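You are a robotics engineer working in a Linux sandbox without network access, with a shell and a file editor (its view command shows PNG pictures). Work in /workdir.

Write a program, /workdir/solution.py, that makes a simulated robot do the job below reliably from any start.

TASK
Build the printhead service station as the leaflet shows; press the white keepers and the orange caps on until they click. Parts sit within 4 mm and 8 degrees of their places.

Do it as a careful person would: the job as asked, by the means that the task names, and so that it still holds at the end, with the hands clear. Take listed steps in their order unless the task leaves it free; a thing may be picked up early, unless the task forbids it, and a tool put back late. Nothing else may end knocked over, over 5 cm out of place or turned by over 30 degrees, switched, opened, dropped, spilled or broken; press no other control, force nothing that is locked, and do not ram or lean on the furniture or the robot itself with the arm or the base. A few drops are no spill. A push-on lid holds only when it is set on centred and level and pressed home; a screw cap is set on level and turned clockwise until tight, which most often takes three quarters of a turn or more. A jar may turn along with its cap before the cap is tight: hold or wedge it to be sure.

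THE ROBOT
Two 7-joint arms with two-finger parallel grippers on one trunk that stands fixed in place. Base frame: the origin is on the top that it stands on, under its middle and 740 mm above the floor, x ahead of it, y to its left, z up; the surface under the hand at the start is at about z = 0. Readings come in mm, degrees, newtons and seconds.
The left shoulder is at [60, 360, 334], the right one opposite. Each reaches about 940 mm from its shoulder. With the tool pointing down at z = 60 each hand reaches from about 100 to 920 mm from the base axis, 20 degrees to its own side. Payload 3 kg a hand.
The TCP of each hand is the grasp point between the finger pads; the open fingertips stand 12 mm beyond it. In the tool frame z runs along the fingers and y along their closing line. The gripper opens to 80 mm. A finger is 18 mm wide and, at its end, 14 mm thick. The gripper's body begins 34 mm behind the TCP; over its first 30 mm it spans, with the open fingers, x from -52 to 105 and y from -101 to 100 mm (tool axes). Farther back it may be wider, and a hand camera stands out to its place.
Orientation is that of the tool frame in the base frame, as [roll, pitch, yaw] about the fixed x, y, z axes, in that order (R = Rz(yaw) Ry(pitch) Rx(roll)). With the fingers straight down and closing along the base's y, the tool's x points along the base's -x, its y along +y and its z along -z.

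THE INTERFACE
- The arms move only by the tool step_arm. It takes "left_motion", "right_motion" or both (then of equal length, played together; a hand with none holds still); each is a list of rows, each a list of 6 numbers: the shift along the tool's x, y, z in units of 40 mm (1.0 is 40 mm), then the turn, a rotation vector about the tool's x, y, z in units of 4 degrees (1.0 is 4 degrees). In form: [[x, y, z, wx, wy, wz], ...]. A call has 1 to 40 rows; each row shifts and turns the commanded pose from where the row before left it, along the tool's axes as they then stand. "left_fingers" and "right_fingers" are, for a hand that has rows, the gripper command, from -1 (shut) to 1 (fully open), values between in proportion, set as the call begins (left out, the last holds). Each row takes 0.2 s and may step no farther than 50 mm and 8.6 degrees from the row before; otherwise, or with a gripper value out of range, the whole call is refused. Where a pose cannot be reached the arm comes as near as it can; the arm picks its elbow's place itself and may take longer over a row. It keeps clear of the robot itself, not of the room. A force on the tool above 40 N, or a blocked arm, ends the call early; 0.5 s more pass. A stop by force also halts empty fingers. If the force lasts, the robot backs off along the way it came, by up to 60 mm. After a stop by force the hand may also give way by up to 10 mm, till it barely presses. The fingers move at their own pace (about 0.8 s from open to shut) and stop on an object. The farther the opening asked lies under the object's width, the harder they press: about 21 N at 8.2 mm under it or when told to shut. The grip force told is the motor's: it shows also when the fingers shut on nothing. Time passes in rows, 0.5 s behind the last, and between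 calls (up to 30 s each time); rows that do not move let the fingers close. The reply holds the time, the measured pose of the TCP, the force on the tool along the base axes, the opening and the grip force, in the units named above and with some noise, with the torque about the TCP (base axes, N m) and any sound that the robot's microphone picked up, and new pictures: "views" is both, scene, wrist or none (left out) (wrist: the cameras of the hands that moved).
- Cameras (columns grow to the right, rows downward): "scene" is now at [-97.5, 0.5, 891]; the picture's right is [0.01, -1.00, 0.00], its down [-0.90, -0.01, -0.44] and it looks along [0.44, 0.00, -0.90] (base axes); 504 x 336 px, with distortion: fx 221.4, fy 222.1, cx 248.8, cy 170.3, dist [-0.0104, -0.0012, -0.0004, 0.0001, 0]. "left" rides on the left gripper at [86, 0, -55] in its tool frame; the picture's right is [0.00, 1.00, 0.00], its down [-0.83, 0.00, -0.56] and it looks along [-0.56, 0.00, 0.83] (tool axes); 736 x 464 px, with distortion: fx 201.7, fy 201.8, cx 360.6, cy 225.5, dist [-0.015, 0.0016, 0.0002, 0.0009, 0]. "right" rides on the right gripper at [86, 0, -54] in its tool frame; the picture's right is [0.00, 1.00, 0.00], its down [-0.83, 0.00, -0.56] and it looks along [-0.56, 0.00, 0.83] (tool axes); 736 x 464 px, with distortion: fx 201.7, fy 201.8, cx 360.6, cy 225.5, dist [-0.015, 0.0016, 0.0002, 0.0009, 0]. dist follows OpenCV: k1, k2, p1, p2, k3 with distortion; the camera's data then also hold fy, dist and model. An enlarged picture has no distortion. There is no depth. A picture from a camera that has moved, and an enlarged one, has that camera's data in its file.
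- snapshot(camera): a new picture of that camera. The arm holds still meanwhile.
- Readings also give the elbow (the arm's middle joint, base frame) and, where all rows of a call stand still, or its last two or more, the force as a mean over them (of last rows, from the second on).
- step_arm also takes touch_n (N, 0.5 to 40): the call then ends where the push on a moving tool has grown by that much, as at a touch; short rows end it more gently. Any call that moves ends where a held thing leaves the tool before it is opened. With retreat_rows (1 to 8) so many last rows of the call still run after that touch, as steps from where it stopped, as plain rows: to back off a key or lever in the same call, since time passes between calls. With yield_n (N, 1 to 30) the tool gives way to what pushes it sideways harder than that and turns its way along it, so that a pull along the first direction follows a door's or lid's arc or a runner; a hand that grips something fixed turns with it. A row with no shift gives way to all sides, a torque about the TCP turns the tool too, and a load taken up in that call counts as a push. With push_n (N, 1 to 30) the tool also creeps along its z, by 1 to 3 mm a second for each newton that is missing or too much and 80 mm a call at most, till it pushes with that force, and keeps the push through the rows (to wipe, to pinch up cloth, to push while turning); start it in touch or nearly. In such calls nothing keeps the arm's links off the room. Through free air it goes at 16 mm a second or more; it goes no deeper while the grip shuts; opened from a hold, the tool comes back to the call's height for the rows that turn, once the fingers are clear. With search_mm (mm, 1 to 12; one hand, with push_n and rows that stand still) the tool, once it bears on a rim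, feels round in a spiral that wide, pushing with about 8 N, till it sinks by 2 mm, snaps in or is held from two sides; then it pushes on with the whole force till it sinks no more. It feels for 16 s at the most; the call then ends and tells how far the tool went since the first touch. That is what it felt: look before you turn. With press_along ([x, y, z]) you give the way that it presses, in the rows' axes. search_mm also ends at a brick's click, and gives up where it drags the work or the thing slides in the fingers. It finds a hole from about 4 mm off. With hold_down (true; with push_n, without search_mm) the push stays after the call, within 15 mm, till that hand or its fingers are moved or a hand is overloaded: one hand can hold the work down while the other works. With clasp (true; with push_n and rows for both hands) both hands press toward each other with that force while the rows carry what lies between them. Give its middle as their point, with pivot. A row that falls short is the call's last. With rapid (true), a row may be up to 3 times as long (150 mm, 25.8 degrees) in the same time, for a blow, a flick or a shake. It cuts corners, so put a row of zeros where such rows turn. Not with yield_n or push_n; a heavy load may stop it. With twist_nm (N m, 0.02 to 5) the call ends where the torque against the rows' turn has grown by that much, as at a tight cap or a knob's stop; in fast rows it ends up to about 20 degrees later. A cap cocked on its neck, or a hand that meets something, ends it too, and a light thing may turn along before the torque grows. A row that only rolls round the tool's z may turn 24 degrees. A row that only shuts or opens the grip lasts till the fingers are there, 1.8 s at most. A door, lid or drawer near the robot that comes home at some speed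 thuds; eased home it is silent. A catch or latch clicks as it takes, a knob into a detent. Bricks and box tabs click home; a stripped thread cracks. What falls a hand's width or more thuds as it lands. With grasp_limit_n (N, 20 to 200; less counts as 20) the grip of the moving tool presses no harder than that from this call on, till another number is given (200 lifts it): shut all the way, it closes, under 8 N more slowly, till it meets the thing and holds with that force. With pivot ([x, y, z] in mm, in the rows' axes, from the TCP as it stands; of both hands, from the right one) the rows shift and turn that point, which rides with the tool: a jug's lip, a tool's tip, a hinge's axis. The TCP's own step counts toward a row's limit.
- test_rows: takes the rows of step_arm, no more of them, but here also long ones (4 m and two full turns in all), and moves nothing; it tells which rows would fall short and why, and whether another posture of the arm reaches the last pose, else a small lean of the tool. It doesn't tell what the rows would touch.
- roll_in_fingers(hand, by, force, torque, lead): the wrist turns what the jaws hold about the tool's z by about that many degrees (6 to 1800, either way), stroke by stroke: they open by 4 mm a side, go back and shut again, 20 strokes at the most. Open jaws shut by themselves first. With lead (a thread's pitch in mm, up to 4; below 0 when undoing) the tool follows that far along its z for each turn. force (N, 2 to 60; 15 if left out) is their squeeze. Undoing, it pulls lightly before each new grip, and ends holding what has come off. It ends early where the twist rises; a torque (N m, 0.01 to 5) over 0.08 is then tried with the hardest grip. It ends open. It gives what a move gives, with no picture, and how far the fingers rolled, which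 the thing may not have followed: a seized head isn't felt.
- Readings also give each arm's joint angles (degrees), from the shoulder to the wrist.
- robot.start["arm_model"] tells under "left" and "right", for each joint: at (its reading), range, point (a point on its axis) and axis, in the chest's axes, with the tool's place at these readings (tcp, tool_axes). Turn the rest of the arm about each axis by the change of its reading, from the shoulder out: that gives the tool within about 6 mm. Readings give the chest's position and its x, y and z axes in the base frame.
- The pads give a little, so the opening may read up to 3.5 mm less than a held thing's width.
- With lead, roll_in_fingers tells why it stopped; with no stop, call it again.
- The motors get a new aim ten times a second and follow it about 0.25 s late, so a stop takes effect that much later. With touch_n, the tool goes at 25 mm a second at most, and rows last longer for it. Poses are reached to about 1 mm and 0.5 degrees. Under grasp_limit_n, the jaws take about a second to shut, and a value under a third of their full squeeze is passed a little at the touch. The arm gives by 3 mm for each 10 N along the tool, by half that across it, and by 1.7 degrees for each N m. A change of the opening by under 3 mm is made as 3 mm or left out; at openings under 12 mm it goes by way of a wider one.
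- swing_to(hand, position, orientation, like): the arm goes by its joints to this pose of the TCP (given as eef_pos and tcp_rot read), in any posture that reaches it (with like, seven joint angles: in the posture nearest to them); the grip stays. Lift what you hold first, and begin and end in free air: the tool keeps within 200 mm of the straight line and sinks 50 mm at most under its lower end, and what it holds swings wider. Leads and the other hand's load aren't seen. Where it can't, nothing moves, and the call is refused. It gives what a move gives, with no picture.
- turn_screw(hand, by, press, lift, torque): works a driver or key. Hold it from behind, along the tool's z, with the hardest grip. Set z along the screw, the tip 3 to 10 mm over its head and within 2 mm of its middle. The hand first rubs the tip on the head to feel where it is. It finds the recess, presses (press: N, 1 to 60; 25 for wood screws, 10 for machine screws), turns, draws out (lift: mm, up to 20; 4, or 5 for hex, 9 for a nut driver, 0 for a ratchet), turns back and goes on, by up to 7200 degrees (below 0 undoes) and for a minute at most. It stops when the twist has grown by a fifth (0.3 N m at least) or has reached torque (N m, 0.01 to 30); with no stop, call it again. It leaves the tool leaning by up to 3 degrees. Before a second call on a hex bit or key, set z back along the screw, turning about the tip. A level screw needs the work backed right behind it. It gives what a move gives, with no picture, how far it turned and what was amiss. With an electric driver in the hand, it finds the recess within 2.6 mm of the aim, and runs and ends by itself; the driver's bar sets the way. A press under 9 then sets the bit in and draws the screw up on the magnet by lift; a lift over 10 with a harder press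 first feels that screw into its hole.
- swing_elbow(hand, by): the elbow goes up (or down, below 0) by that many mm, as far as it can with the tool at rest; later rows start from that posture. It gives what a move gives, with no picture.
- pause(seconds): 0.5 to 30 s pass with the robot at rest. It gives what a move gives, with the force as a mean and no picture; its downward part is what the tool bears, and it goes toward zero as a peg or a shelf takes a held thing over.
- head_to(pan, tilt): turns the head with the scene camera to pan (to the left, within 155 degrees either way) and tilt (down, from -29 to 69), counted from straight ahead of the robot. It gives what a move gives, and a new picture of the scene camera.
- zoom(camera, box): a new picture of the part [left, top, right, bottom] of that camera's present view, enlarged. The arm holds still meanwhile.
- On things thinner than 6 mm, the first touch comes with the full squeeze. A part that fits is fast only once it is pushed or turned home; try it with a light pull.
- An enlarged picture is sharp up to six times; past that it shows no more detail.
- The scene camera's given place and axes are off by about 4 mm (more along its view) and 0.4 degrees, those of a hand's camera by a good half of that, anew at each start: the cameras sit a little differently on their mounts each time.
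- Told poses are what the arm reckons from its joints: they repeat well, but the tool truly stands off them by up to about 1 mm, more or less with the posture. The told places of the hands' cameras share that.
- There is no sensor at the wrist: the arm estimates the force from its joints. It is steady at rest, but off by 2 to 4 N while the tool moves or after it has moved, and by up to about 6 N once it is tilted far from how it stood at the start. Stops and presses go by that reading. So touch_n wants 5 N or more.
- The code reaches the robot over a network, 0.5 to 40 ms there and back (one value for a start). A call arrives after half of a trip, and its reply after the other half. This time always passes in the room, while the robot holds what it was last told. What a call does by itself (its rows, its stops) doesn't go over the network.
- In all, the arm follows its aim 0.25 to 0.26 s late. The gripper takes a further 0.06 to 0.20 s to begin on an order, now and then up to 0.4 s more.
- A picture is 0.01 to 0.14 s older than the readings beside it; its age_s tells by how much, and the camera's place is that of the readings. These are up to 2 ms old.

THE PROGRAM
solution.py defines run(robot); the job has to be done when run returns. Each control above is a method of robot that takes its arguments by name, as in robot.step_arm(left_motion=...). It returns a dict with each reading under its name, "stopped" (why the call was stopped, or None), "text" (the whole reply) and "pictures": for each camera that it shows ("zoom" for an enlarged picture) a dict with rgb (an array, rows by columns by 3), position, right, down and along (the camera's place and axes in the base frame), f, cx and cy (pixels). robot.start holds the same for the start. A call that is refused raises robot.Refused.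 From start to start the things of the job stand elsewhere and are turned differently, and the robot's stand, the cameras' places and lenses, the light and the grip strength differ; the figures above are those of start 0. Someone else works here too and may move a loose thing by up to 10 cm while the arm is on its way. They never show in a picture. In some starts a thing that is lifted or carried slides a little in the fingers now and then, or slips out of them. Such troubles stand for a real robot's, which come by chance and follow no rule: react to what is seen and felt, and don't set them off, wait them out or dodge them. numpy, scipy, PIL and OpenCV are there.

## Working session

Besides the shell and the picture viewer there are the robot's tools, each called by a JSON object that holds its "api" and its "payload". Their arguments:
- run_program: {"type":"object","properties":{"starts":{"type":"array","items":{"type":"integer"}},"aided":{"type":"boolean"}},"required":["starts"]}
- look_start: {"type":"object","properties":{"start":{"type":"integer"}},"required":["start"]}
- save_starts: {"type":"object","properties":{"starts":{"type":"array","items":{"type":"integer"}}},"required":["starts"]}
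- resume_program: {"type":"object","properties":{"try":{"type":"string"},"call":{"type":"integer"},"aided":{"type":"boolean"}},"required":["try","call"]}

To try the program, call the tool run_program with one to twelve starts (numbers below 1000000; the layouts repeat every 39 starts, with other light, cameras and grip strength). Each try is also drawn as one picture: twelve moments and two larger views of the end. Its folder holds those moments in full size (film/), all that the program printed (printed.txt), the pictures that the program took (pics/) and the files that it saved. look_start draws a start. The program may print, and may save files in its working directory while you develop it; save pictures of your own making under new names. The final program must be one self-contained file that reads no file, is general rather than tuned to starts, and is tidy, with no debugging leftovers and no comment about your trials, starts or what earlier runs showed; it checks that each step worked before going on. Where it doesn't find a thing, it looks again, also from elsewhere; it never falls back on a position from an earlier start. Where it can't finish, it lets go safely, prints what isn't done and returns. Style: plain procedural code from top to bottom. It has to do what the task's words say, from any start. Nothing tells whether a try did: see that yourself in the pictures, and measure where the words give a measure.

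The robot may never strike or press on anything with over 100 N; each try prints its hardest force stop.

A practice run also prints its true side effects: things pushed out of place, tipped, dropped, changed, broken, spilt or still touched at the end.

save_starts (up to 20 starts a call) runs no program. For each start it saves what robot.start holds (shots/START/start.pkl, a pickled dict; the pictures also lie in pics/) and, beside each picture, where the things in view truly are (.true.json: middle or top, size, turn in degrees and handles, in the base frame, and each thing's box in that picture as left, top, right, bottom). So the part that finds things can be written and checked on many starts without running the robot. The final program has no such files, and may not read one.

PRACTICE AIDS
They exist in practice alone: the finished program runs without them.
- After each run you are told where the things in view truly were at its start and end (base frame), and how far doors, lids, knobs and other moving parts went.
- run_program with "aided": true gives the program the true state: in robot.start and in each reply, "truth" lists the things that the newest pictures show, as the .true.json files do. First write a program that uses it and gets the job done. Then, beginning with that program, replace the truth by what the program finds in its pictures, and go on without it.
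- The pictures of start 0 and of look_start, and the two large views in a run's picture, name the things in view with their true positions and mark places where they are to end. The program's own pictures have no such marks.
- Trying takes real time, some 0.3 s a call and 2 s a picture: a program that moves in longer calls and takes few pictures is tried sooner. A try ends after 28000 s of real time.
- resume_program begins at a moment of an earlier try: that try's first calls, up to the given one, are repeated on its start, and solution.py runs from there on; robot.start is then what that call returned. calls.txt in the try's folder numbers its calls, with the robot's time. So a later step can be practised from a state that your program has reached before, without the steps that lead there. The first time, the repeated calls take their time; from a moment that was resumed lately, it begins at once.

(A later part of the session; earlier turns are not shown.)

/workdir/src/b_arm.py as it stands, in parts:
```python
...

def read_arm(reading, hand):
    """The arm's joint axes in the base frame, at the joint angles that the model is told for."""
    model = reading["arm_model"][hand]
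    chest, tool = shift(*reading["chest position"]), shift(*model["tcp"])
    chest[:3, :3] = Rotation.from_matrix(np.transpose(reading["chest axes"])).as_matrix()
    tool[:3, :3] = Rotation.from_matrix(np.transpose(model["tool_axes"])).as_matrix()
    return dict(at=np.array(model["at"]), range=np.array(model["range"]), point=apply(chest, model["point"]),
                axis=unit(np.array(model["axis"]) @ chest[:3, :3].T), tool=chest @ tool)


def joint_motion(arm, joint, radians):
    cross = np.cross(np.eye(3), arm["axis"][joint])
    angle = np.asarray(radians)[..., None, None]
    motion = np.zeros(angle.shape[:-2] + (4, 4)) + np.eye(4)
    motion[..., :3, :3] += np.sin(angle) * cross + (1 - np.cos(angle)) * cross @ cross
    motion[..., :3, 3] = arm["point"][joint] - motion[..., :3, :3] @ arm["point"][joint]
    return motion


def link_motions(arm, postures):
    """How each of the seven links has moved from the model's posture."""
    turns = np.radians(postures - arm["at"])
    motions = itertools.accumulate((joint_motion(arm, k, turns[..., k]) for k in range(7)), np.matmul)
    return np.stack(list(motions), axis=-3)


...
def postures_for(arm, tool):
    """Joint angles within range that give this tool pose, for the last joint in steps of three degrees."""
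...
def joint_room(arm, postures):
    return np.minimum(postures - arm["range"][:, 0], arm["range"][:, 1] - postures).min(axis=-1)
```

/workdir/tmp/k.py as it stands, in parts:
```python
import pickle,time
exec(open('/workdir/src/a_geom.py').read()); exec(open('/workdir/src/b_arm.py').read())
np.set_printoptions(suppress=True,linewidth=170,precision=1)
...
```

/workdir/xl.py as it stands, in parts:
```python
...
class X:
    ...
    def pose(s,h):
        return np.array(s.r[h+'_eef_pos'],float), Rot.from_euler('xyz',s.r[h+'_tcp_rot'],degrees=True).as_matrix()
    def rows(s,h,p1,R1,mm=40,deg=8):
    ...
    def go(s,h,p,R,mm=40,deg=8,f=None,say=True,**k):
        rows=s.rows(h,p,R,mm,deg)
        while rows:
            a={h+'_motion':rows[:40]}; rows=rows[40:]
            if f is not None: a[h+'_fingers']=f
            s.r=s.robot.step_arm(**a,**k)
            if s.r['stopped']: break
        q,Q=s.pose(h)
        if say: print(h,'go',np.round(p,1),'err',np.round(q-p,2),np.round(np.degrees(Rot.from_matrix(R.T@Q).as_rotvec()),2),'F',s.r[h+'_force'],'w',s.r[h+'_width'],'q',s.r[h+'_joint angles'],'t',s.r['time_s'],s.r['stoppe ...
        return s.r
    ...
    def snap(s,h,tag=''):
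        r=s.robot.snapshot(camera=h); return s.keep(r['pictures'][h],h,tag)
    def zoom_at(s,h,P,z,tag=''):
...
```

View /workdir/tmp/a.png

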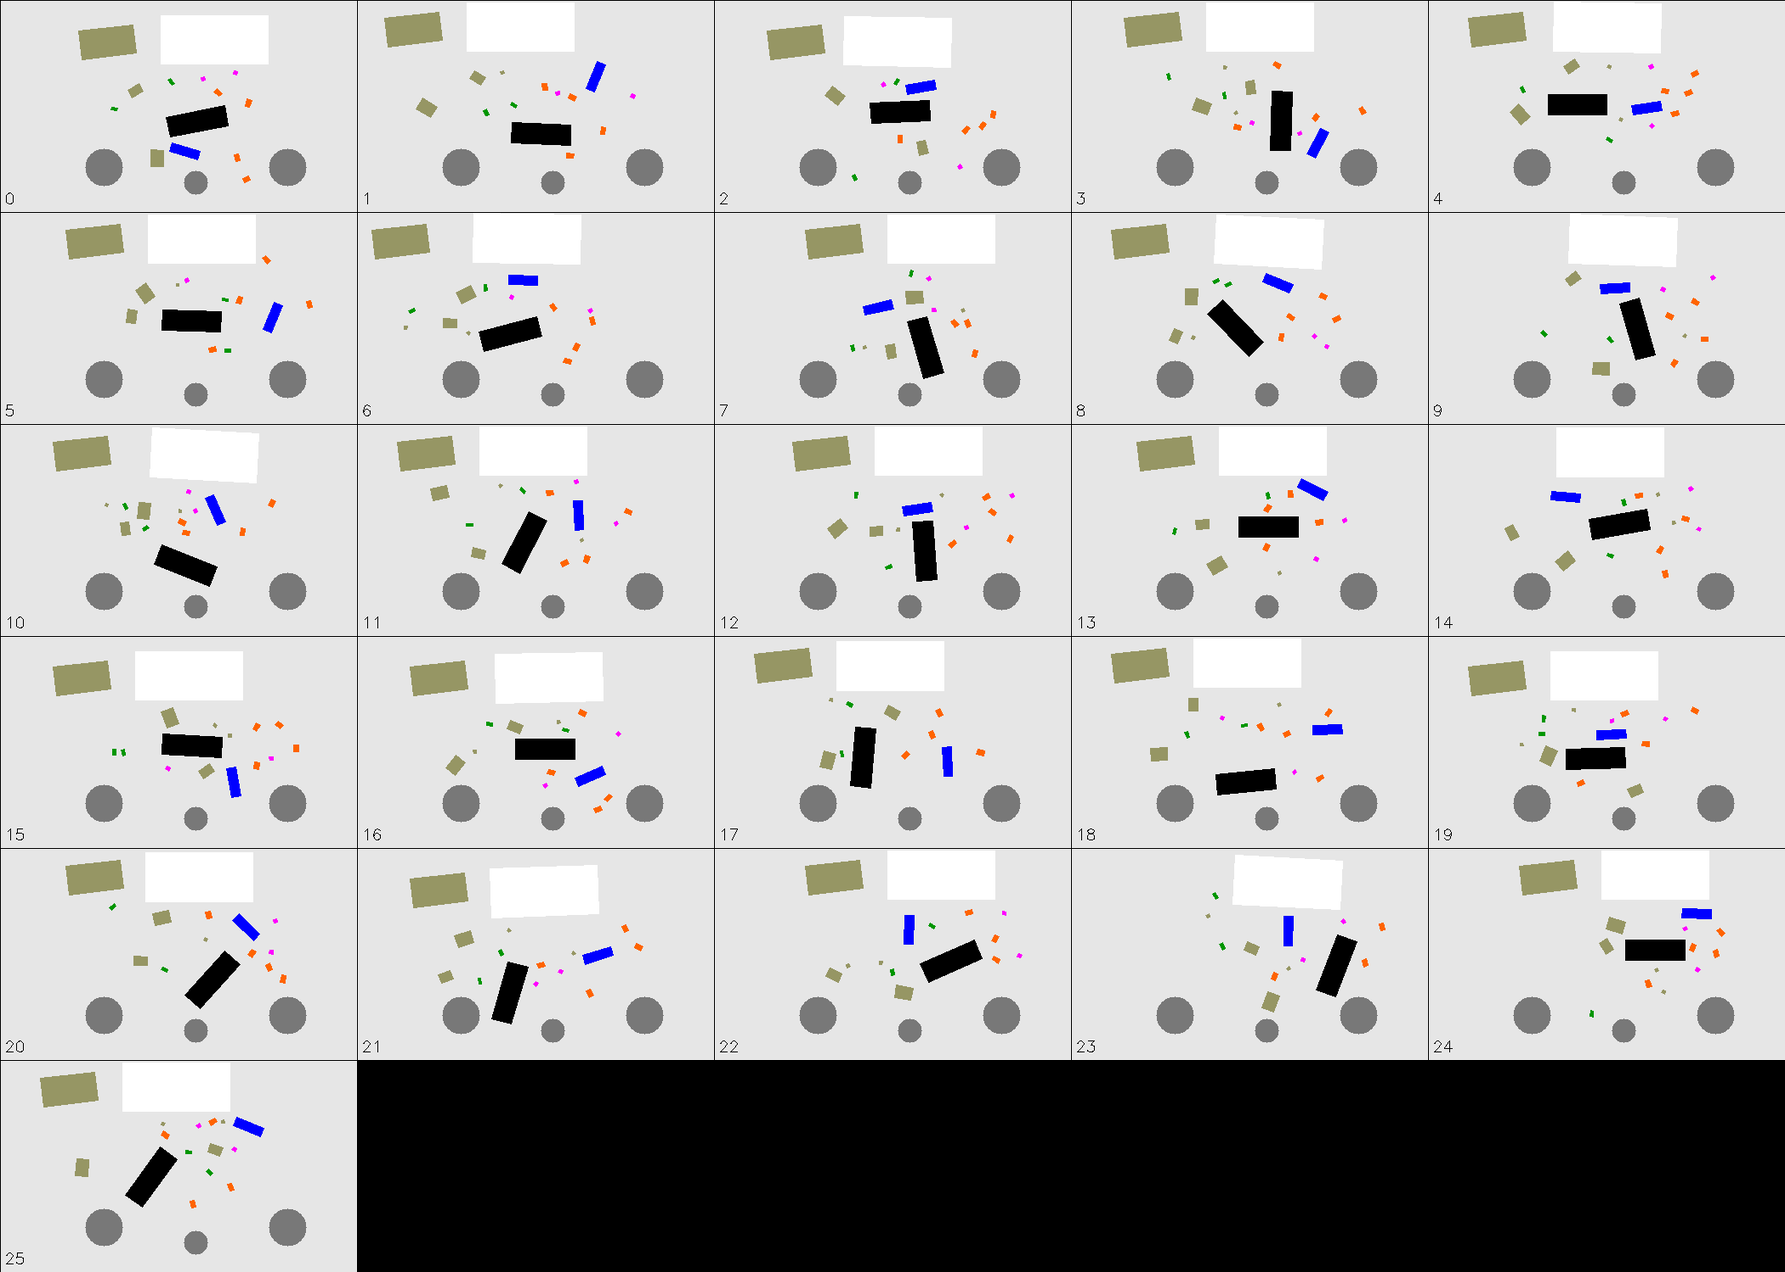

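```bash
cd /workdir; cat > src/a_geom.py <<'E'
"""Builds the printhead service station with the two arms, guided by the hand cameras."""

import itertools

import cv2
import numpy as np
from scipy.sparse.csgraph import dijkstra
from scipy.spatial import ConvexHull
from scipy.spatial.transform import Rotation

HANDS = ("left", "right")
RANDOM = np.random.default_rng(0)


# ---------------------------------------------------------------- poses (4 x 4, mm and degrees)


def shift(x=0.0, y=0.0, z=0.0):
    pose = np.eye(4)
    pose[:3, 3] = x, y, z
    return pose


def spin(x=0.0, y=0.0, z=0.0):
    pose = np.eye(4)
    pose[:3, :3] = cv2.Rodrigues(np.radians([x, y, z]))[0]
    return pose


def frame(axes, position):
    pose = shift(*position)
    pose[:3, :3] = Rotation.from_matrix(np.transpose(axes)).as_matrix()
    return pose


def pointing_down(heading, tilt=0.0):
    """A tool orientation: the camera's side faces the heading, and a positive tilt lifts that side."""
    return spin(z=heading) @ spin(x=180) @ spin(y=tilt)


def inverse(pose):
    return np.linalg.inv(pose)


def apply(pose, points):
    points = np.asarray(points, float)
    moved = points @ np.swapaxes(pose[..., :3, :3], -1, -2)
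    return moved + (pose[..., :3, 3] if points.ndim == 1 else pose[..., None, :3, 3])


def nudged(pose, step):
    """The pose shifted by step[:3] and turned about its own origin by step[3:], in the outer axes."""
    result = spin(*step[3:]) @ pose
    result[:3, 3] = pose[:3, 3] + step[:3]
    return result


def step_between(first, second):
    turn = Rotation.from_matrix(second[:3, :3] @ first[:3, :3].T).as_rotvec(degrees=True)
    return np.r_[second[:3, 3] - first[:3, 3], turn]


def near(first, second, mm, degrees):
    step = step_between(first, second)
    return np.linalg.norm(step[:3]) < mm and np.linalg.norm(step[3:]) < degrees


def heading_of(vector):
    return np.degrees(np.arctan2(vector[1], vector[0]))


def unit(vectors):
    return vectors / np.maximum(np.linalg.norm(vectors, axis=-1, keepdims=True), 1e-9)


# ---------------------------------------------------------------- blocks, for keeping clear of things

CUBE = np.array(list(itertools.product((-1, 1), repeat=3)), float)


def block(x0, x1, y0, y1, z0, z1):
    """A block, as the matrix that maps CUBE onto it."""
    return shift((x0 + x1) / 2, (y0 + y1) / 2, (z0 + z1) / 2) @ np.diag([(x1 - x0) / 2, (y1 - y0) / 2, (z1 - z0) / 2, 1])


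def drum(x, y, radius, height):
    return [shift(x, y) @ spin(z=turn) @ block(-radius, radius, -0.42 * radius, 0.42 * radius, 0, height)
            for turn in (0, 45, 90, 135)]


def point_gaps(points, blocks):
    """The distance from each point to the nearest block."""
    half = np.linalg.norm(blocks[:, :3, :3], axis=1)
    local = apply(inverse(blocks), points.reshape(-1, 3))
    outside = np.maximum(np.abs(local) - 1, 0) * half[:, None]
    return np.sqrt((outside ** 2).sum(axis=2).min(axis=0)).reshape(points.shape[:-1])


def block_gaps(first, second):
    """For each of the first blocks, the least gap to the second ones along a separating axis."""
    one, other = np.broadcast_arrays(first[:, None, :3].swapaxes(-1, -2), second[None, :, :3].swapaxes(-1, -2))
    crossed = np.cross(one[:, :, :3, None], other[:, :, None, :3]).reshape(len(first), len(second), 9, 3)
    axes = unit(np.concatenate([one[:, :, :3], other[:, :, :3], crossed], axis=2)).swapaxes(-1, -2)
    apart = np.abs((one[:, :, 3:] - other[:, :, 3:]) @ axes)[:, :, 0]
    return (apart - np.abs(one[:, :, :3] @ axes).sum(axis=2) - np.abs(other[:, :, :3] @ axes).sum(axis=2)).max(axis=2).min(axis=1)


def lowest(blocks):
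    return apply(blocks, CUBE)[..., 2].min()


# ---------------------------------------------------------------- shapes of convex solids, for seeing things


def layers(*rectangles, at=(0, 0)):
    """Corners of a solid through level rectangles, each given as (length, width, height)."""
    return [(at[0] + i * length / 2, at[1] + j * width / 2, z)
            for length, width, z in rectangles for i in (-1, 1) for j in (-1, 1)]


def discs(*circles, at=(0, 0)):
    """Corners of a round solid through level circles, each given as (radius, height)."""
    return [(at[0] + r * np.cos(a), at[1] + r * np.sin(a), z)
            for r, z in circles for a in np.radians(np.arange(0, 360, 15))]


def walls(length, width, thick, low, high, chamfer, at=(0, 0)):
    """Four mitred walls round an opening, chamfered at the mouth."""
    profile = [(0, low), (thick, low), (thick, high), (chamfer, high), (0, high - chamfer)]
    corners = [(-1, -1), (1, -1), (1, 1), (-1, 1), (-1, -1)]
    return [[(at[0] + i * (length / 2 + out), at[1] + j * (width / 2 + out), z) for i, j in ends for out, z in profile]
            for ends in zip(corners, corners[1:])]


def ring(inner, outer, low, high, at=(0, 0)):
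    angles = np.radians(np.arange(0, 361, 20))
    return [[(at[0] + r * np.cos(a), at[1] + r * np.sin(a), z) for a in ends for r in (inner, outer) for z in (low, high)]
            for ends in zip(angles, angles[1:])]


def make_shape(solids):
    points, planes, starts, edges, normals = [], [], [], [], []
    for corners in solids:
        hull = ConvexHull(np.array(corners, float))
        faces, face_of = np.unique(hull.equations.round(4) + 0.0, axis=0, return_inverse=True)
        for triangle, others in enumerate(hull.neighbors):
            for k, other in enumerate(others):
                if triangle < other and face_of[triangle] != face_of[other]:
                    edges.append(np.delete(hull.simplices[triangle], k) + len(points))
                    normals.append(hull.equations[[triangle, other], :3])
        starts.append(len(planes))
        planes.extend(faces)
        points.extend(corners)
    return dict(solids=[np.array(s, float) for s in solids], points=np.array(points, float), planes=np.array(planes),
                starts=np.array(starts), edges=np.array(edges), normals=np.array(normals))


def cast(shape, pose, origin, rays):
    """How far each ray runs before it meets the shape (inf if it misses), and the face's normal there."""
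    planes, starts = shape["planes"].astype(np.float32), shape["starts"]
    slope = (rays @ pose[:3, :3]).astype(np.float32) @ planes[:, :3].T
    slope[slope == 0] = 1e-9
    run = -(planes[:, :3] @ apply(inverse(pose), origin) + planes[:, 3]).astype(np.float32) / slope
    entering = np.where(slope < 0, run, -np.inf)
    enter = np.maximum.reduceat(entering, starts, axis=1)
    leave = np.minimum.reduceat(np.where(slope > 0, run, np.inf), starts, axis=1)
    depth = np.where((enter < leave) & (enter > 0), enter, np.inf).min(axis=1)
    return depth, planes[np.argmax(entering == depth[:, None], axis=1), :3]
E
cat > src/a_parts.py <<'E'


# ---------------------------------------------------------------- the parts, each with its origin under its middle

FLOOR = 5.8
WELL, POSTS, WIPER_POCKETS = (-86, 0), ((0, 0), (96, 0)), ((-36, -16), (-36, 16))
CAP_POCKETS = (-28.5, -9.5, 9.5, 28.5)
RIMS = [block(-19.9, 116, -39.9, -37.2, 5.6, 14.5), block(-19.9, 116, 37.2, 39.9, 5.6, 14.5),
        block(113.2, 116, -37.2, 37.2, 5.6, 14.5)]


def make_kind(colour, size, solids, hold=0.0, blocks=None, is_round=False):
    """hold is the height at which the finger pads take the upright part."""
    whole = block(-size[0] / 2, size[0] / 2, -size[1] / 2, size[1] / 2, 0, size[2])
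    return dict(colour=colour, size=np.array(size, float), shape=make_shape(solids), hold=hold,
                blocks=np.array(blocks or [whole]), round=is_round)


KINDS = {
    "chassis": make_kind(
        "dark", (232, 80, 42),
        [layers((231.7, 79.8, 2.8), (231.7, 79.8, 5.6)), *apply(np.array(RIMS), CUBE), *walls(36.8, 52.8, 3, 5.6, 20, 1.5, WELL),
         *(wall for at in WIPER_POCKETS for wall in walls(12.6, 24.6, 3, 5.6, 15, 1.2, at)),
         *(discs((3, 5.6), (3, 40.5), (1.8, 42), at=at) for at in POSTS)],
        blocks=[block(-116, 116, -40, 40, 0, 6), *RIMS, block(-107.4, -64.6, -29.4, 29.4, 0, 20),
                block(-45.3, -26.7, -31.3, 31.3, 0, 15), *(block(x - 3, x + 3, -3, 3, 0, 42) for x, _ in POSTS)]),
    "pad": make_kind("pale", (36, 52, 28), [layers((34.3, 50.3, 0), (36, 52, 0.85), (36, 52, 27), (34, 50, 28))], 22.5),
    "hood": make_kind(
        "grey", (49, 65, 34),
        [*walls(43.6, 59.6, 2.6, 0, 34, 0.01), *(layers((43.6, 3, 30), (43.6, 3, 34), at=(0, y)) for y in range(-20, 21, 10))], 23),
    "spring": make_kind("grey", (12, 12, 20), [discs((5.4, 0), (6, 0.8), (6, 19.2), (5.4, 20))], 16, is_round=True),
    "wiper": make_kind(
        "green", (12, 24, 31),
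        [layers((10.5, 22.5, 0), (12, 24, 0.75), (12, 24, 21)), layers((3.2, 22, 21), (1.4, 22, 31))], 20.5,
        blocks=[block(-6, 6, -12, 12, 0, 21), block(-1.6, 1.6, -11, 11, 21, 31)]),
    "sled": make_kind(
        "blue", (115, 36, 11),
        [layers((78, 36, 0), (78, 36, 6)), *(wall for x in CAP_POCKETS for wall in walls(13.6, 28.6, 3, 6, 11, 1.2, (x, 0))),
         *ring(3.35, 9.5, 0, 5.5, (-48, 0)), *ring(3.35, 9.5, 0, 5.5, (48, 0))], 7,
        blocks=[block(-39, 39, -18, 18, 0, 11), block(-57.5, 57.5, -9.5, 9.5, 0, 5.5)]),
    "keeper": make_kind("pale", (14, 14, 14), [discs((7, 0), (7, 13), (6, 14))], 12, is_round=True),
    "cap": make_kind("orange", (13, 28, 18), [layers((11.4, 26.4, 0), (13, 28, 0.8), (13, 28, 18))], 13),
}

# The leaflet's steps: each part with its seat in the chassis's frame.
STEPS = [("pad", shift(*WELL, FLOOR)), ("hood", shift(*WELL, FLOOR)),
         *(("spring", shift(*at, FLOOR)) for at in POSTS), *(("wiper", shift(*at, FLOOR)) for at in WIPER_POCKETS),
         ("sled", shift(48, 0, FLOOR + 20)), *(("keeper", shift(*at, FLOOR + 26)) for at in POSTS),
         *(("cap", shift(48 + x, 0, FLOOR + 26)) for x in CAP_POCKETS)]

# How a part can rest, and how many quarter turns that is from upright.
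RESTS = [(spin(), 0), (spin(y=90), 1), (spin(x=90), 1), (spin(x=180), 2)]


def resting(kind, turn, x=0.0, y=0.0, level=0.0):
    """The pose of a part that is turned so, with its middle over (x, y) and its lowest point on the level."""
    middle = apply(turn, [0, 0, KINDS[kind]["size"][2] / 2])
    return shift(x - middle[0], y - middle[1], level - apply(turn, KINDS[kind]["shape"]["points"])[:, 2].min()) @ turn


def middle_of(thing):
    return apply(thing["pose"], [0, 0, KINDS[thing["kind"]]["size"][2] / 2])


def blocks_of(thing):
    return thing["pose"] @ KINDS[thing["kind"]]["blocks"]


# ---------------------------------------------------------------- the robot's own build

MOUNT = shift(85.55, 0, -54.2) @ spin(z=90) @ spin(x=-34.23)
PALM = [block(-24, 24, -101, 101, -45, -34), block(-32, 32, -103, 103, -105, -42), block(-52, -28, -40, 40, -90, -38),
        block(30, 88, -35, 35, -105, -47), block(88, 98, -35, 35, -105, -51), block(98, 106, -35, 35, -105, -60)]
FINGER = [block(-9, 9, 0, 14.5, -7, 12), shift(0, 15.5, -5.9) @ spin(x=31) @ block(-10.5, 10.5, -8, 0, -22, 0),
          block(-11.5, 11.5, 8, 27.5, -35, -22)]
STAND = [*drum(0, 0, 48, 88), block(-140, 72, -27, 27, 88, 110), shift(0, 0, 108) @ spin(y=-8) @ block(-22, 18, -16, 16, 0, 800),
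         *(piece for y in (-360, 360) for piece in
           (*drum(60, y, 72, 140), block(-95, 58, y - 92, y + 92, 0, 25), block(-95, 60, y - 72, y + 72, 0, 105)))]

# Sharp edges of one finger, as pairs of ends (x, y out from the pad's face, z in the tool frame).
FINGER_LINES = np.array([
    [(8.93, 9.36, -5.87), (8.83, 9.41, 7.76)], [(7.14, 9.76, 11.01), (7.1, -0.49, 10.79)],
    [(-8.69, 8.06, -5.68), (-8.8, 0.1, -5.41)], [(-8.8, 0.1, -5.41), (-8.66, -0.04, 0.66)],
    [(8.74, 7.97, -6.01), (-7.51, 7.97, -6.04)], [(8.77, 14.41, -5.89), (8.79, 14.29, 7.6)],
    [(8.82, 15.93, -6.18), (10.14, 23.25, -19.19)], [(-8.83, 8.22, -6.64), (-10.06, 15.01, -18.12)],
    [(7.2, 14.46, 11.0), (7.38, 10.5, 10.89)]])


def hand_blocks(opening):
    return np.array([spin(z=side) @ shift(y=opening / 2) @ piece for side in (0, 180) for piece in FINGER] + PALM)
E
python3 - <<'E'
s=open('/workdir/src/b_arm.py').read()
a=s.index('def read_arm'); b=s.index('def joint_motion')
s=s[:a]+'''def read_arm(reading, hand):
    """The arm's joint axes in the base frame and balls that cover its links, in the posture that the model is told for."""
    model, chest = reading["arm_model"][hand], frame(reading["chest axes"], reading["chest position"])
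    point, axis = apply(chest, model["point"]), unit(np.array(model["axis"]) @ chest[:3, :3].T)
    tool = chest @ frame(model["tool_axes"], model["tcp"])
    shoulder, elbow, wrist = point[1], point[3], point[4]
    forearm = axis[4] * np.sign(axis[4] @ (elbow - wrist))
    bulge = -np.sign(shoulder[1]) * 85 * axis[5]
    balls = [*((0, shoulder - [0, 0, drop], 57) for drop in (60, 120, 180)),
             *((0, shoulder + aside * axis[1], 56) for aside in (-73, 0, 73)),
             *((2, shoulder + part * (point[2] - shoulder), 57) for part in (0.3, 0.55, 0.8)),
             *((2, elbow + aside * axis[3], 57) for aside in (-55, 55)),
             *((4, wrist + up * forearm, 56) for up in (200, 260, 320)),
             *((4, wrist + up * forearm + bulge, radius) for up, radius in ((0, 47), (65, 42), (130, 38))),
             (5, wrist, 53), *((5, apply(tool, [0, 0, z]), 47) for z in (-240, -195)),
             (6, apply(tool, [0, 0, -145]), 48), *((6, apply(tool, [x, 0, -125]), 30) for x in (-55, 55)),
             *((6, apply(tool, [0, y, -68]), 36) for y in (-72, -36, 0, 36, 72)),
             (6, apply(tool, [75, 0, -75]), 34), (6, apply(tool, [-32, 0, -60]), 28),
             *((6, apply(tool, [0, y, -8]), 22) for y in (-45, 0, 45))]
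    link, centre, radius = (np.array(column) for column in zip(*balls))
    return dict(at=np.array(model["at"]), range=np.array(model["range"]), point=point, axis=axis, tool=tool,
                link=link, centre=np.c_[centre, np.ones(len(link))], radius=radius, in_hand=np.arange(len(link)) >= len(link) - 10)


'''+s[b:]
s+='''

def ball_centres(arm, postures):
    return np.einsum("...bij,bj->...bi", link_motions(arm, postures)[..., arm["link"], :3, :], arm["centre"])


def posture_of(world, hand):
    return np.array(world["now"][hand + "_joint angles"])


def tool_of(world, hand):
    pose = shift(*world["now"][hand + "_eef_pos"])
    pose[:3, :3] = Rotation.from_euler("xyz", world["now"][hand + "_tcp_rot"], degrees=True).as_matrix()
    return pose


def other_hand(hand):
    return HANDS[hand == "left"]


def side_of(hand):
    return 1 if hand == "left" else -1


# ---------------------------------------------------------------- keeping clear


def obstacles(world, without=None):
    things = [blocks_of(thing) for thing in world["things"] if thing is not without and thing is not world["held"]]
    return np.concatenate([STAND, world["room"], *things])


def clearance(world, hand, postures, blocks, with_hand=True):
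    """The least gap in each posture between the arm and the bench, the blocks, its own foot and the other arm."""
    arm, other = world["arms"][hand], world["arms"][other_hand(hand)]
    centres, radius = ball_centres(arm, postures), arm["radius"]
    loose = (arm["link"] > 0) & (with_hand | ~arm["in_hand"])
    room = np.minimum(point_gaps(centres[:, loose], blocks), centres[:, loose, 2]) - radius[loose]
    front, foot = arm["link"] > 3, arm["link"] == 0
    own = np.linalg.norm(centres[:, front, None] - centres[:, None, foot], axis=3) - radius[front, None] - radius[foot]
    beside = ball_centres(other, world["other posture"][hand])
    mutual = np.linalg.norm(centres[:, :, None] - beside, axis=3) - radius[:, None] - other["radius"]
    return np.minimum(room.min(axis=1), np.minimum(own.min(axis=(1, 2)), mutual.min(axis=(1, 2))))


def strain(world, hand, postures, blocks):
    """How awkward each posture is: little room to things and to the joints' ends, a twisted arm."""
    gap, room = clearance(world, hand, postures, blocks, with_hand=False), joint_room(world["arms"][hand], postures)
    cost = 150 / np.maximum(gap + 5, 1) + 80 / (room + 2) + np.abs(postures) @ [0.02, 0.01, 0.04, 0, 0.03, 0, 0]
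    return np.where((gap > 2) & (room > 1.5), cost, np.inf)


def stances(world, hand, tool, opening, blocks, rise):
    """Postures at some height over the tool pose from which the arm can come straight down to it, with their costs."""
    arm, pieces = world["arms"][hand], tool @ hand_blocks(opening)
    gaps = block_gaps(pieces, blocks)
    if gaps.min() < 0.3 or lowest(pieces) < 0.5 or block_gaps(shift(z=rise) @ pieces, blocks).min() < min(gaps.min(), 4):
        return np.zeros((0, 7)), np.zeros(0)
    low, high = postures_for(arm, tool), postures_for(arm, shift(z=rise) @ tool)
    if not len(low) or not len(high):
        return np.zeros((0, 7)), np.zeros(0)
    apart = np.linalg.norm(high[:, None] - low, axis=2)
    below = np.argmin(apart, axis=1)
    costs = (strain(world, hand, high, blocks) + strain(world, hand, low, blocks)[below]) / 2 + 0.2 * apart.min(axis=1)
    usable = np.isfinite(costs) & (apart.min(axis=1) < 10 + 0.7 * rise)
    return high[usable], costs[usable] + 40 / (gaps[:6].min() + 1) + 80 / (gaps[6:].min() + 1)


def best_stance(choices, start):
    postures, costs = choices
    if not len(costs):
        return np.inf, None
    costs = costs + 0.04 * np.abs(postures - start).max(axis=1)
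    return costs.min(), postures[np.argmin(costs)]


def swing_is_clear(world, hand, first, second, blocks, margin):
    arm = world["arms"][hand]
    way = np.linspace(first, second, int(np.abs(second - first).max() / 3) + 3)
    places = apply(link_motions(arm, way)[:, 6], arm["tool"][:3, 3])
    stray = np.linalg.norm(places - np.linspace(places[0], places[-1], len(way)), axis=1).max()
    floor = min(places[0, 2], places[-1, 2])
    if stray > 160 or places[:, 2].min() < max(floor - 30, min(floor - 3, 90)):
        return False
    gaps = clearance(world, hand, way, blocks)
    return gaps.min() >= min(margin, gaps[0] - 1, gaps[-1] - 1)


def plan_swings(world, hand, goal, barred):
    """Postures on a clear way to the goal, each reached from the one before by an even turn of all joints."""
    arm, blocks, start = world["arms"][hand], obstacles(world), posture_of(world, hand)
    nodes, verdicts = [start, goal], {}
    for end, rise in itertools.product((start, goal), (50, 130)):
        lifted = postures_for(arm, shift(z=rise) @ link_motions(arm, end)[6] @ arm["tool"])
        nodes += sorted(lifted, key=lambda posture: np.linalg.norm(posture - end))[:1]
    for spread, margin in ((12, 18), (20, 14), (30, 10), (45, 8)):
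        tries = start + RANDOM.random((400, 1)) * (goal - start) + RANDOM.normal(0, spread, (400, 7))
        tries = tries[(joint_room(arm, tries) > 3) & (apply(link_motions(arm, tries)[:, 6], arm["tool"][:3, 3])[:, 2] > 110)]
        nodes += list(tries[clearance(world, hand, tries, blocks) > 25][:25])
        lengths = 40 + np.linalg.norm((np.array(nodes)[:, None] - nodes) * [1, 1.5, 1, 1.5, 0.7, 1, 0.3], axis=2)
        verdicts = {pair: True for pair, clear in verdicts.items() if clear}
        for _ in range(250):
            before = dijkstra(lengths, indices=1, return_predecessors=True)[1]
            if before[0] < 0:
                break
            route = [0]
            while route[-1] != 1:
                route.append(before[route[-1]])
            for pair in zip(route, route[1:]):
                first, second = nodes[pair[0]], nodes[pair[1]]
                refused = any(np.abs(np.r_[first, second] - swing).max() < 3 for swing in barred)
                if not verdicts.get(pair) and (refused or not swing_is_clear(world, hand, first, second, blocks, margin)):
                    lengths[pair], lengths[pair[::-1]] = 0, 0
                    break
                verdicts[pair] = True
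            else:
                return [nodes[k] for k in route[1:]]
    return None
'''
open('/workdir/src/b_arm.py','w').write(s)
E
cat > src/c_edges.py <<'E'


# ---------------------------------------------------------------- fitting shapes to the edges in pictures

EDGE_STEP = 0.35


def project(view, points):
    seen = apply(inverse(view["eye"]), points)
    return view["f"] * seen[..., :2] / np.maximum(seen[..., 2:], 1.0) + view["centre"]


def rays_through(view, pixels):
    flat = (np.asarray(pixels, float) - view["centre"]) / view["f"]
    return unit(np.concatenate([flat, np.ones_like(flat[..., :1])], axis=-1) @ view["eye"][:3, :3].T)


def on_level(view, pixels, height):
    rays, eye = rays_through(view, pixels), view["eye"][:3, 3]
    return eye + rays * (height - eye[2]) / np.minimum(rays[..., 2:], -1e-3)


def in_picture(view, pixels, border):
    rows, columns = view["rgb"].shape[:2]
    return ((pixels >= border) & (pixels <= np.array([columns, rows]) - 1 - border)).all(axis=-1)


def across(view, points, directions):
    along = unit(project(view, points + 0.01 * unit(directions)) - project(view, points))
    return along[:, ::-1] * [1, -1]


def sample(image, pixels):
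    pixels = pixels.astype(np.float32)
    return cv2.remap(image, pixels[..., 0], pixels[..., 1], cv2.INTER_LINEAR, borderMode=cv2.BORDER_REPLICATE)


def visible_edges(view, shape, pose, others):
    """Points (in the shape's frame) on those of its edges that show past the other shapes, with their directions."""
    eye = view["eye"][:3, 3]
    ends = shape["points"][shape["edges"]]
    facing = np.einsum("eij,ej->ei", shape["normals"], apply(inverse(pose), eye) - ends[:, 0]) > 0
    sharp = np.einsum("ej,ej->e", shape["normals"][:, 0], shape["normals"][:, 1]) < 0.9
    ends = ends[(facing[:, 0] != facing[:, 1]) | (facing[:, 0] & sharp)]
    length = np.linalg.norm(np.diff(project(view, apply(pose, ends)), axis=1)[:, 0], axis=1)
    counts = np.clip(np.ceil(length / np.clip(length.sum() / 150, 3, 9)), 1, 150).astype(int)
    directions = np.repeat(ends[:, 1] - ends[:, 0], counts, axis=0)
    part = np.concatenate([(np.arange(n) + 0.5) / n for n in counts])
    points = np.repeat(ends[:, 0], counts, axis=0) + part[:, None] * directions
    keep = in_picture(view, project(view, apply(pose, points)), 4)
    points, directions = points[keep], directions[keep]
    placed = apply(pose, points)
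    pixels, normals = project(view, placed), across(view, placed, directions @ pose[:3, :3].T)
    distance = np.linalg.norm(placed - eye, axis=1)
    (one, one_normal), (two, two_normal) = (cast(shape, pose, eye, rays_through(view, pixels + side * normals))
                                            for side in (-0.3, 0.3))
    slack = 0.3 + 2 * distance / view["f"]
    folded = (np.einsum("ij,ij->i", one_normal, two_normal) < 0.9) & (np.minimum(one, two) > distance - slack)
    stepped = (np.maximum(one, two) > distance + 2 * slack) & (np.minimum(one, two) > distance - slack - 2)
    keep = folded | stepped
    for other, other_pose in others:
        for side in (-3, 3):
            keep &= cast(other, other_pose, eye, rays_through(view, pixels + side * normals))[0] > distance - 0.5
    return points[keep], directions[keep]


def edge_candidates(view, pixels, normals, reach):
    """Offsets and clearness (0 to 1) of the picture's edges along each normal."""
    offsets = np.arange(-reach - 2.0, reach + 3.0)
    line = pixels[:, None] + offsets[None, :, None] * normals[:, None]
    tangent = (normals[:, ::-1] * [1, -1])[:, None]
    profile = sum(sample(view["tone"], line + k * tangent) for k in (-2, 0, 2)) / 3
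    slope = np.linalg.norm(profile[:, 2:] - profile[:, :-2], axis=2)
    before, middle, after = slope[:, :-2], slope[:, 1:-1], slope[:, 2:]
    bend = np.minimum(before - 2 * middle + after, -1e-6)
    clear = np.where((middle > before) & (middle >= after), middle ** 3 / (middle ** 3 + EDGE_STEP ** 3), 0.0)
    return offsets[2:-2] + np.clip(0.5 * (before - after) / bend, -1, 1), clear * np.sqrt(np.minimum(middle / (4 * EDGE_STEP), 1))


def edge_terms(views, edges_in, pose, spread):
    """For the model's edge points: how a step of the pose moves them, and the picture's edges near them."""
    found = []
    for view in views:
        points, directions = edges_in(view, pose)
        if len(points):
            pixels, normals = project(view, apply(pose, points)), across(view, apply(pose, points), directions @ pose[:3, :3].T)
            slopes = [((project(view, apply(nudged(pose, step), points)) - pixels) * normals).sum(axis=1) / 0.01
                      for step in 0.01 * np.eye(6)]
            found.append((view, pixels, normals, np.transpose(slopes)))
    if not found:
        return None
    slopes = np.concatenate([entry[3] for entry in found])
    reach = int(np.clip(2.5 * np.linalg.norm(slopes * spread, axis=1).max(), 6, 90))
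    offsets, clear = zip(*(edge_candidates(*entry[:3], reach) for entry in found))
    return slopes, np.concatenate(offsets), np.concatenate(clear)


def search_step(slopes, clear, spread):
    """The step, of many tried within the spread, that brings the most model points onto edges."""
    reach = clear.shape[1] // 2
    blur = max(1.2, reach / 14)
    kernel = np.exp(-0.5 * (np.subtract.outer(np.arange(2 * reach + 1), np.arange(2 * reach + 1)) / blur) ** 2)
    chosen = np.arange(0, len(slopes), len(slopes) // 300 + 1)
    support = np.pad((clear[chosen, :, None] * kernel).max(axis=1), ((0, 0), (1, 1)))
    steps = RANDOM.normal(0, 1, (5000, 6))
    columns = np.clip(np.rint(steps * spread @ slopes[chosen].T).astype(int) + reach + 1, 0, 2 * reach + 2)
    scores = support[np.arange(len(chosen)), columns].mean(axis=1) - 0.002 * (steps ** 2).sum(axis=1)
    return steps[np.argmax(scores)] * spread, blur


def fit_edges(views, edges_in, start, spread):
    """The pose near the start whose edges best match the pictures, and the share of its edges that were found."""
    pose, spread, share = start, np.array(spread, float), 0.0
    for stage in range(3):
        terms = edge_terms(views, edges_in, pose, spread * (stage == 0))
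        if terms is None:
            return start, 0.0
        slopes, offsets, clear = terms
        step, blur = search_step(slopes, clear, spread) if stage == 0 else (np.zeros(6), 1.2)
        for width in (1.5 * blur, blur, blur, 1.5, 1.0):
            weights = clear * np.exp(-0.5 * ((offsets - (slopes @ step)[:, None]) / width) ** 2)
            support = weights.sum(axis=1)
            targets = (weights * offsets).sum(axis=1) / np.maximum(support, 1e-9)
            trust = support / (support + 0.15)
            weighted = slopes.T * trust / (3 * width) ** 2
            step = np.linalg.solve(weighted @ slopes + np.diag(spread ** -2.0),
                                   weighted @ targets - step_between(start, pose) / spread ** 2)
            share = trust.mean()
        pose = nudged(pose, step)
    return pose, share


def fit_shape(view, shape, start, spread, others):
    return fit_edges([view], lambda seen, pose: visible_edges(seen, shape, pose, others), start, spread)
E
cat > src/d_move.py <<'E'


# ---------------------------------------------------------------- moving and looking


def call(world, method, **arguments):
    reply = getattr(world["robot"], method)(**arguments)
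    world["now"].update(reply)
    return reply


def rows_between(start, goal, stride):
    step = step_between(start, goal)
    count = int(np.ceil(max(np.linalg.norm(step[:3]) / stride, np.linalg.norm(step[3:]) / 6, 1)))
    return [np.r_[step[:3] @ axes / 40 / count, step[3:] @ axes / 4 / count].tolist()
            for axes in (nudged(start, step * k / count)[:3, :3] for k in range(count))]


def in_reach(world, hand, goal):
    rows = rows_between(world["aim"][hand], goal, 25)[:40]
    return "fall short" not in world["robot"].test_rows(**{hand + "_motion": rows})["text"]


def glide(world, hand, goal, stride=25.0, **options):
    """Moves the tool straight to the goal; tells whether it got there."""
    rows = rows_between(world["aim"][hand], goal, stride)
    for first in range(0, len(rows), 40):
        if call(world, "step_arm", **{hand + "_motion": rows[first:first + 40]}, **options)["stopped"]:
            break
    arrived = not world["now"]["stopped"] and near(tool_of(world, hand), goal, 4, 2)
    world["aim"][hand] = goal if arrived else tool_of(world, hand)
    return arrived


def set_fingers(world, hand, opening, **options):
    command = float(np.clip(opening / 40 - 1, -1, 1))
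    call(world, "step_arm", **{hand + "_motion": [[0.0] * 6] * 3, hand + "_fingers": command}, **options)


def swing(world, hand, goal):
    """Brings the arm to the posture by a clear way; tells whether it got there."""
    arm, barred = world["arms"][hand], []
    for _ in range(5):
        route = plan_swings(world, hand, goal, barred)
        if route is None:
            return False
        for posture in route:
            tool = link_motions(arm, posture)[6] @ arm["tool"]
            angles = Rotation.from_matrix(tool[:3, :3]).as_euler("xyz", degrees=True)
            try:
                call(world, "swing_to", hand=hand, position=tool[:3, 3].tolist(), orientation=angles.tolist(), like=posture.tolist())
            except world["robot"].Refused:
                barred.append(np.r_[posture_of(world, hand), posture])
                break
            if world["now"]["stopped"]:
                world["aim"][hand] = tool_of(world, hand)
                return False
            world["aim"][hand] = tool
            if np.abs(posture_of(world, hand) - posture).max() > 15:
                break
        else:
            return True
    return False


def swing_to_pose(world, hand, tool):
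    choices = stances(world, hand, tool, 80, obstacles(world), 0)
    posture = best_stance(choices, posture_of(world, hand))[1]
    return posture is not None and swing(world, hand, posture)


def parking_posture(arm, hand):
    postures = postures_for(arm, shift(430, 520 * side_of(hand), 330) @ pointing_down(180 + 20 * side_of(hand)))
    return postures[np.argmin(np.abs(postures[:, [0, 2, 4]]).sum(axis=1))]


def park(world, hand):
    """Puts the arm aside, where it leaves the bench to the other one."""
    parked = world["other posture"][other_hand(hand)]
    return np.abs(posture_of(world, hand) - parked).max() < 8 or swing(world, hand, parked)


def enlarge(world, hand, box):
    picture = call(world, "zoom", camera=hand, box=[float(edge) for edge in box])["pictures"]["zoom"]
    tool = frame([picture["right"], picture["down"], picture["along"]], picture["position"]) @ inverse(MOUNT)
    tool[:3, 3] = (tool[:3, 3] + world["now"][hand + "_eef_pos"]) / 2
    return dict(rgb=picture["rgb"], tone=cv2.GaussianBlur(np.sqrt(picture["rgb"].astype(np.float32) + 4), (0, 0), 0.9),
                hand=hand, tool=tool, eye=tool @ world["mount"][hand], f=picture["f"],
                centre=np.array([picture["cx"], picture["cy"]]), opening=world["now"][hand + "_width"])


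def look(world, hand, points, margin):
    """An enlarged picture from the hand's camera that holds the points, with a margin in mm round them."""
    lens = world["robot"].start["pictures"][hand]
    whole = np.array(lens["rgb"].shape[1::-1], float)
    camera = dict(eye=tool_of(world, hand) @ world["mount"][hand], f=lens["f"], centre=np.array([lens["cx"], lens["cy"]]))
    pixels = project(camera, (np.reshape(points, (-1, 1, 3)) + margin * np.r_[np.eye(3), -np.eye(3)]).reshape(-1, 3))
    half = whole / 2 * np.clip((np.ptp(pixels, axis=0) / whole).max(), 1 / 6, 0.7)
    middle = np.clip((pixels.min(axis=0) + pixels.max(axis=0)) / 2, half, whole - half)
    return enlarge(world, hand, np.r_[middle - half, middle + half])


def finger_edges(view, pose):
    """Points on the fingers' sharp edges, in the frame of the camera as it should sit."""
    lines = np.concatenate([(FINGER_LINES + [0, view["opening"] / 2, 0]) * [1, side, 1] for side in (-1, 1)])
    lines = apply(inverse(MOUNT), lines)
    points = np.concatenate([np.linspace(first, second, 16)[1:-1] for first, second in lines])
    keep = in_picture(view, project(view, apply(pose, points)), 5)
    return points[keep], np.repeat(lines[:, 1] - lines[:, 0], 14, axis=0)[keep]


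def calibrate_camera(world, hand):
    """Finds how the camera sits on its mount from where it sees the open fingers; tells whether they were found."""
    views = [dict(look(world, hand, apply(tool_of(world, hand), [0, side * 48, -3]), 19), eye=MOUNT) for side in (-1, 1)]
    pose, share = fit_edges(views, finger_edges, MOUNT, [2.5, 2.5, 2.5, 0.25, 0.25, 0.25])
    world["mount"][hand] = MOUNT @ inverse(pose) @ MOUNT
    return share > 0.5


def make_world(robot):
    arms = {hand: read_arm(robot.start, hand) for hand in HANDS}
    world = dict(robot=robot, now=dict(robot.start), arms=arms, things=[], held=None, mount=dict.fromkeys(HANDS, MOUNT),
                 room=leaflet_blocks(shift(445), 700))
    world["aim"] = {hand: tool_of(world, hand) for hand in HANDS}
    world["other posture"] = {other_hand(hand): parking_posture(arms[hand], hand) for hand in HANDS}
    return world


def leaflet_blocks(foot, width):
    """The leaning leaflet, from the middle of its lower edge, and the wall behind it."""
    return foot @ np.array([spin(y=35) @ block(0, 60, -width / 2, width / 2, 0, 330), block(195, 300, -1500, 1500, 0, 1500)])
E
cat > tmp/t.py <<'E'
import pickle,sys,glob,time
sys.path.insert(0,'/workdir')
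for f in sorted(glob.glob('/workdir/src/[a-d]*.py')): exec(open(f).read())
np.set_printoptions(suppress=True,linewidth=170,precision=2)
x,iF,ig,S=pickle.load(open('tmp/ba.pkl','rb'))
def mk(d):
    E=frame([d['right'],d['down'],d['along']],d['position']); T=E@inverse(MOUNT); T[:3,3]=(T[:3,3]+d['pose'][0])/2
    return dict(rgb=d['rgb'],tone=cv2.GaussianBlur(np.sqrt(d['rgb'].astype(np.float32)+4),(0,0),0.9),tool=T,eye=MOUNT,f=d['f'],centre=np.array([d['cx'],d['cy']]),opening=d['width'])
for (s,h),(io,ip,iv) in S.items():
    L=pickle.load(open(f'runs/007_start{s}/log.pkl','rb')); t=time.time()
    pose,share=fit_edges([mk(d) for d in L if d['hand']==h and d['tag'].startswith('fing80')],finger_edges,MOUNT,[2.5]*3+[.25]*3)
    M=MOUNT@inverse(pose)@MOUNT; A=M@inverse(nudged(MOUNT,x[io])); print(s,h,round(share,2),'tcp',apply(A,[0,0,0]),'60 below',apply(A,[0,0,60])-[0,0,60],step_between(np.eye(4),A)[3:],round(time.time()-t,2))
import json
for s in range(26):
    st=pickle.load(open(f'shots/{s}/start.pkl','rb')); print(s,st['left_eef_pos'],st['left_tcp_rot'][2],st['right_eef_pos'],st['right_tcp_rot'][2],np.round(st['right_joint angles']))
E
python3 tmp/t.py
```

```text
2 left 0.86 tcp [ 0.02 -0.02 -0.01] 60 below [ 0.02 -0.   -0.01] [-0.02 -0.   -0.04] 0.41
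2 right 0.86 tcp [ 0.02  0.01 -0.01] 60 below [ 0.06 -0.02 -0.01] [0.03 0.04 0.04] 0.28
5 left 0.86 tcp [-0.02  0.04  0.01] 60 below [-0.03 -0.03  0.01] [ 0.07 -0.01  0.09] 0.36
5 right 0.86 tcp [ 0.   -0.04  0.  ] 60 below [0.09 0.   0.  ] [-0.04  0.08 -0.07] 0.29
13 left 0.86 tcp [ 0.01 -0.01 -0.  ] 60 below [ 0.05 -0.01 -0.  ] [-0.    0.04 -0.01] 0.36
13 right 0.86 tcp [ 0.03 -0.04 -0.01] 60 below [ 0.17  0.   -0.01] [-0.04  0.14 -0.06] 0.39
14 left 0.86 tcp [-0.01  0.1   0.01] 60 below [-0.03 -0.07  0.01] [ 0.16 -0.01  0.23] 0.48
14 right 0.86 tcp [-0.01 -0.01  0.01] 60 below [-0.02 -0.02  0.01] [ 0.   -0.01 -0.  ] 0.19
0 [560.5, 180.0, 290.9] 180.0 [584.7, -353.9, 286.2] -180.0 [  0.  -1.   0. 127.   0.  54.   1.]
1 [499.7, 284.4, 264.5] -180.0 [571.1, -188.7, 282.5] -180.0 [ 14.   2.   5. 124.  -0.  54.  19.]
2 [463.0, 486.8, 341.7] 180.0 [571.7, -94.2, 324.0] 180.0 [ 23.   5.   5. 113.  -0.  62.  28.]
3 [629.5, 154.3, 284.4] 180.0 [540.8, -313.7, 305.6] 180.0 [  2.  -9.   3. 133.   1.  56.   5.]
4 [520.9, 344.9, 278.2] -180.0 [532.5, -220.0, 270.9] -180.0 [ 11.  -5.   5. 134.   1.  51.  16.]
5 [626.7, 74.5, 299.5] -180.0 [512.7, -334.4, 306.9] -179.9 [  1. -14.   2. 138.   1.  56.   3.]
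6 [363.1, 557.8, 330.4] -180.0 [480.3, 70.3, 267.3] 180.0 [ 41.  13.   5. 112.  -1.  56.  47.]
7 [574.8, 305.5, 294.3] -180.0 [611.4, -213.9, 269.2] 180.0 [  9.   8.   6. 118.  -1.  54.  16.]
8 [598.9, 193.6, 311.3] 180.0 [562.5, -235.7, 321.1] -180.0 [  8.  -4.   6. 125.   0.  59.  14.]
9 [537.9, 8.4, 307.7] -180.0 [403.7, -409.8, 260.7] 179.9 [-12. -30.   4. 160.   2.  51. -10.]
10 [497.7, 285.4, 317.2] 180.0 [514.7, -91.2, 317.3] -180.0 [ -1.  -3.  32. 124.   2.  59.  29.]
11 [533.1, 404.9, 280.0] 180.0 [624.7, -69.0, 280.9] 180.0 [ 23.  18.   4. 103.  -2.  60.  28.]
12 [558.8, 127.9, 237.7] -180.0 [422.2, -331.7, 268.9] -179.9 [  0. -28.   4. 157.   3.  51.   2.]
13 [668.1, 202.6, 302.2] 179.9 [572.5, -358.5, 259.6] -180.0 [  0.  -1.   0. 131.   0.  50.   0.]
14 [592.3, 90.0, 324.8] -180.0 [500.4, -353.4, 293.3] -179.9 [  1. -16.   0. 142.   0.  54.   1.]
15 [470.1, 119.8, 250.4] 180.0 [550.4, -352.8, 247.2] -179.8 [  1.  -3.   0. 136.  -0.  47.   1.]
16 [584.7, 212.0, 302.1] 179.9 [455.2, -167.4, 305.0] 180.0 [ 65. -21. -37. 141. -15.  57.  38.]
17 [470.8, 479.2, 288.2] 179.9 [633.0, 25.4, 332.3] 180.0 [30. 26.  5. 82. -2. 72. 35.]
18 [625.0, 245.7, 242.7] 180.0 [566.7, -186.4, 259.1] 179.9 [ 14.   3.   5. 126.  -0.  51.  19.]
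19 [389.0, 411.2, 275.8] 180.0 [581.0, 8.8, 250.5] 180.0 [ 30.  20.   5. 104.  -2.  56.  37.]
20 [592.6, 136.9, 251.4] 180.0 [428.9, -349.3, 335.7] -180.0 [  2. -32.   0. 149.  -0.  63.   2.]
21 [492.1, 431.5, 314.3] 180.0 [478.0, -84.6, 259.5] 180.0 [ 28.  -3.   5. 133.   0.  49.  33.]
22 [556.7, 57.2, 300.2] -180.0 [498.2, -451.0, 283.7] 180.0 [-12. -14.   1. 142.   0.  52. -12.]
23 [591.0, -52.4, 335.0] 179.9 [443.8, -515.2, 324.8] 180.0 [-23. -23.   1. 144.   0.  59. -22.]
24 [545.1, -7.9, 265.0] 180.0 [533.7, -413.5, 262.5] -180.0 [ -7.  -7.   1. 138.   0.  49.  -6.]
25 [562.9, 379.3, 272.0] -180.0 [555.4, -117.2, 270.1] 179.7 [ 21.   5.   5. 122.  -0.  53.  27.]
```

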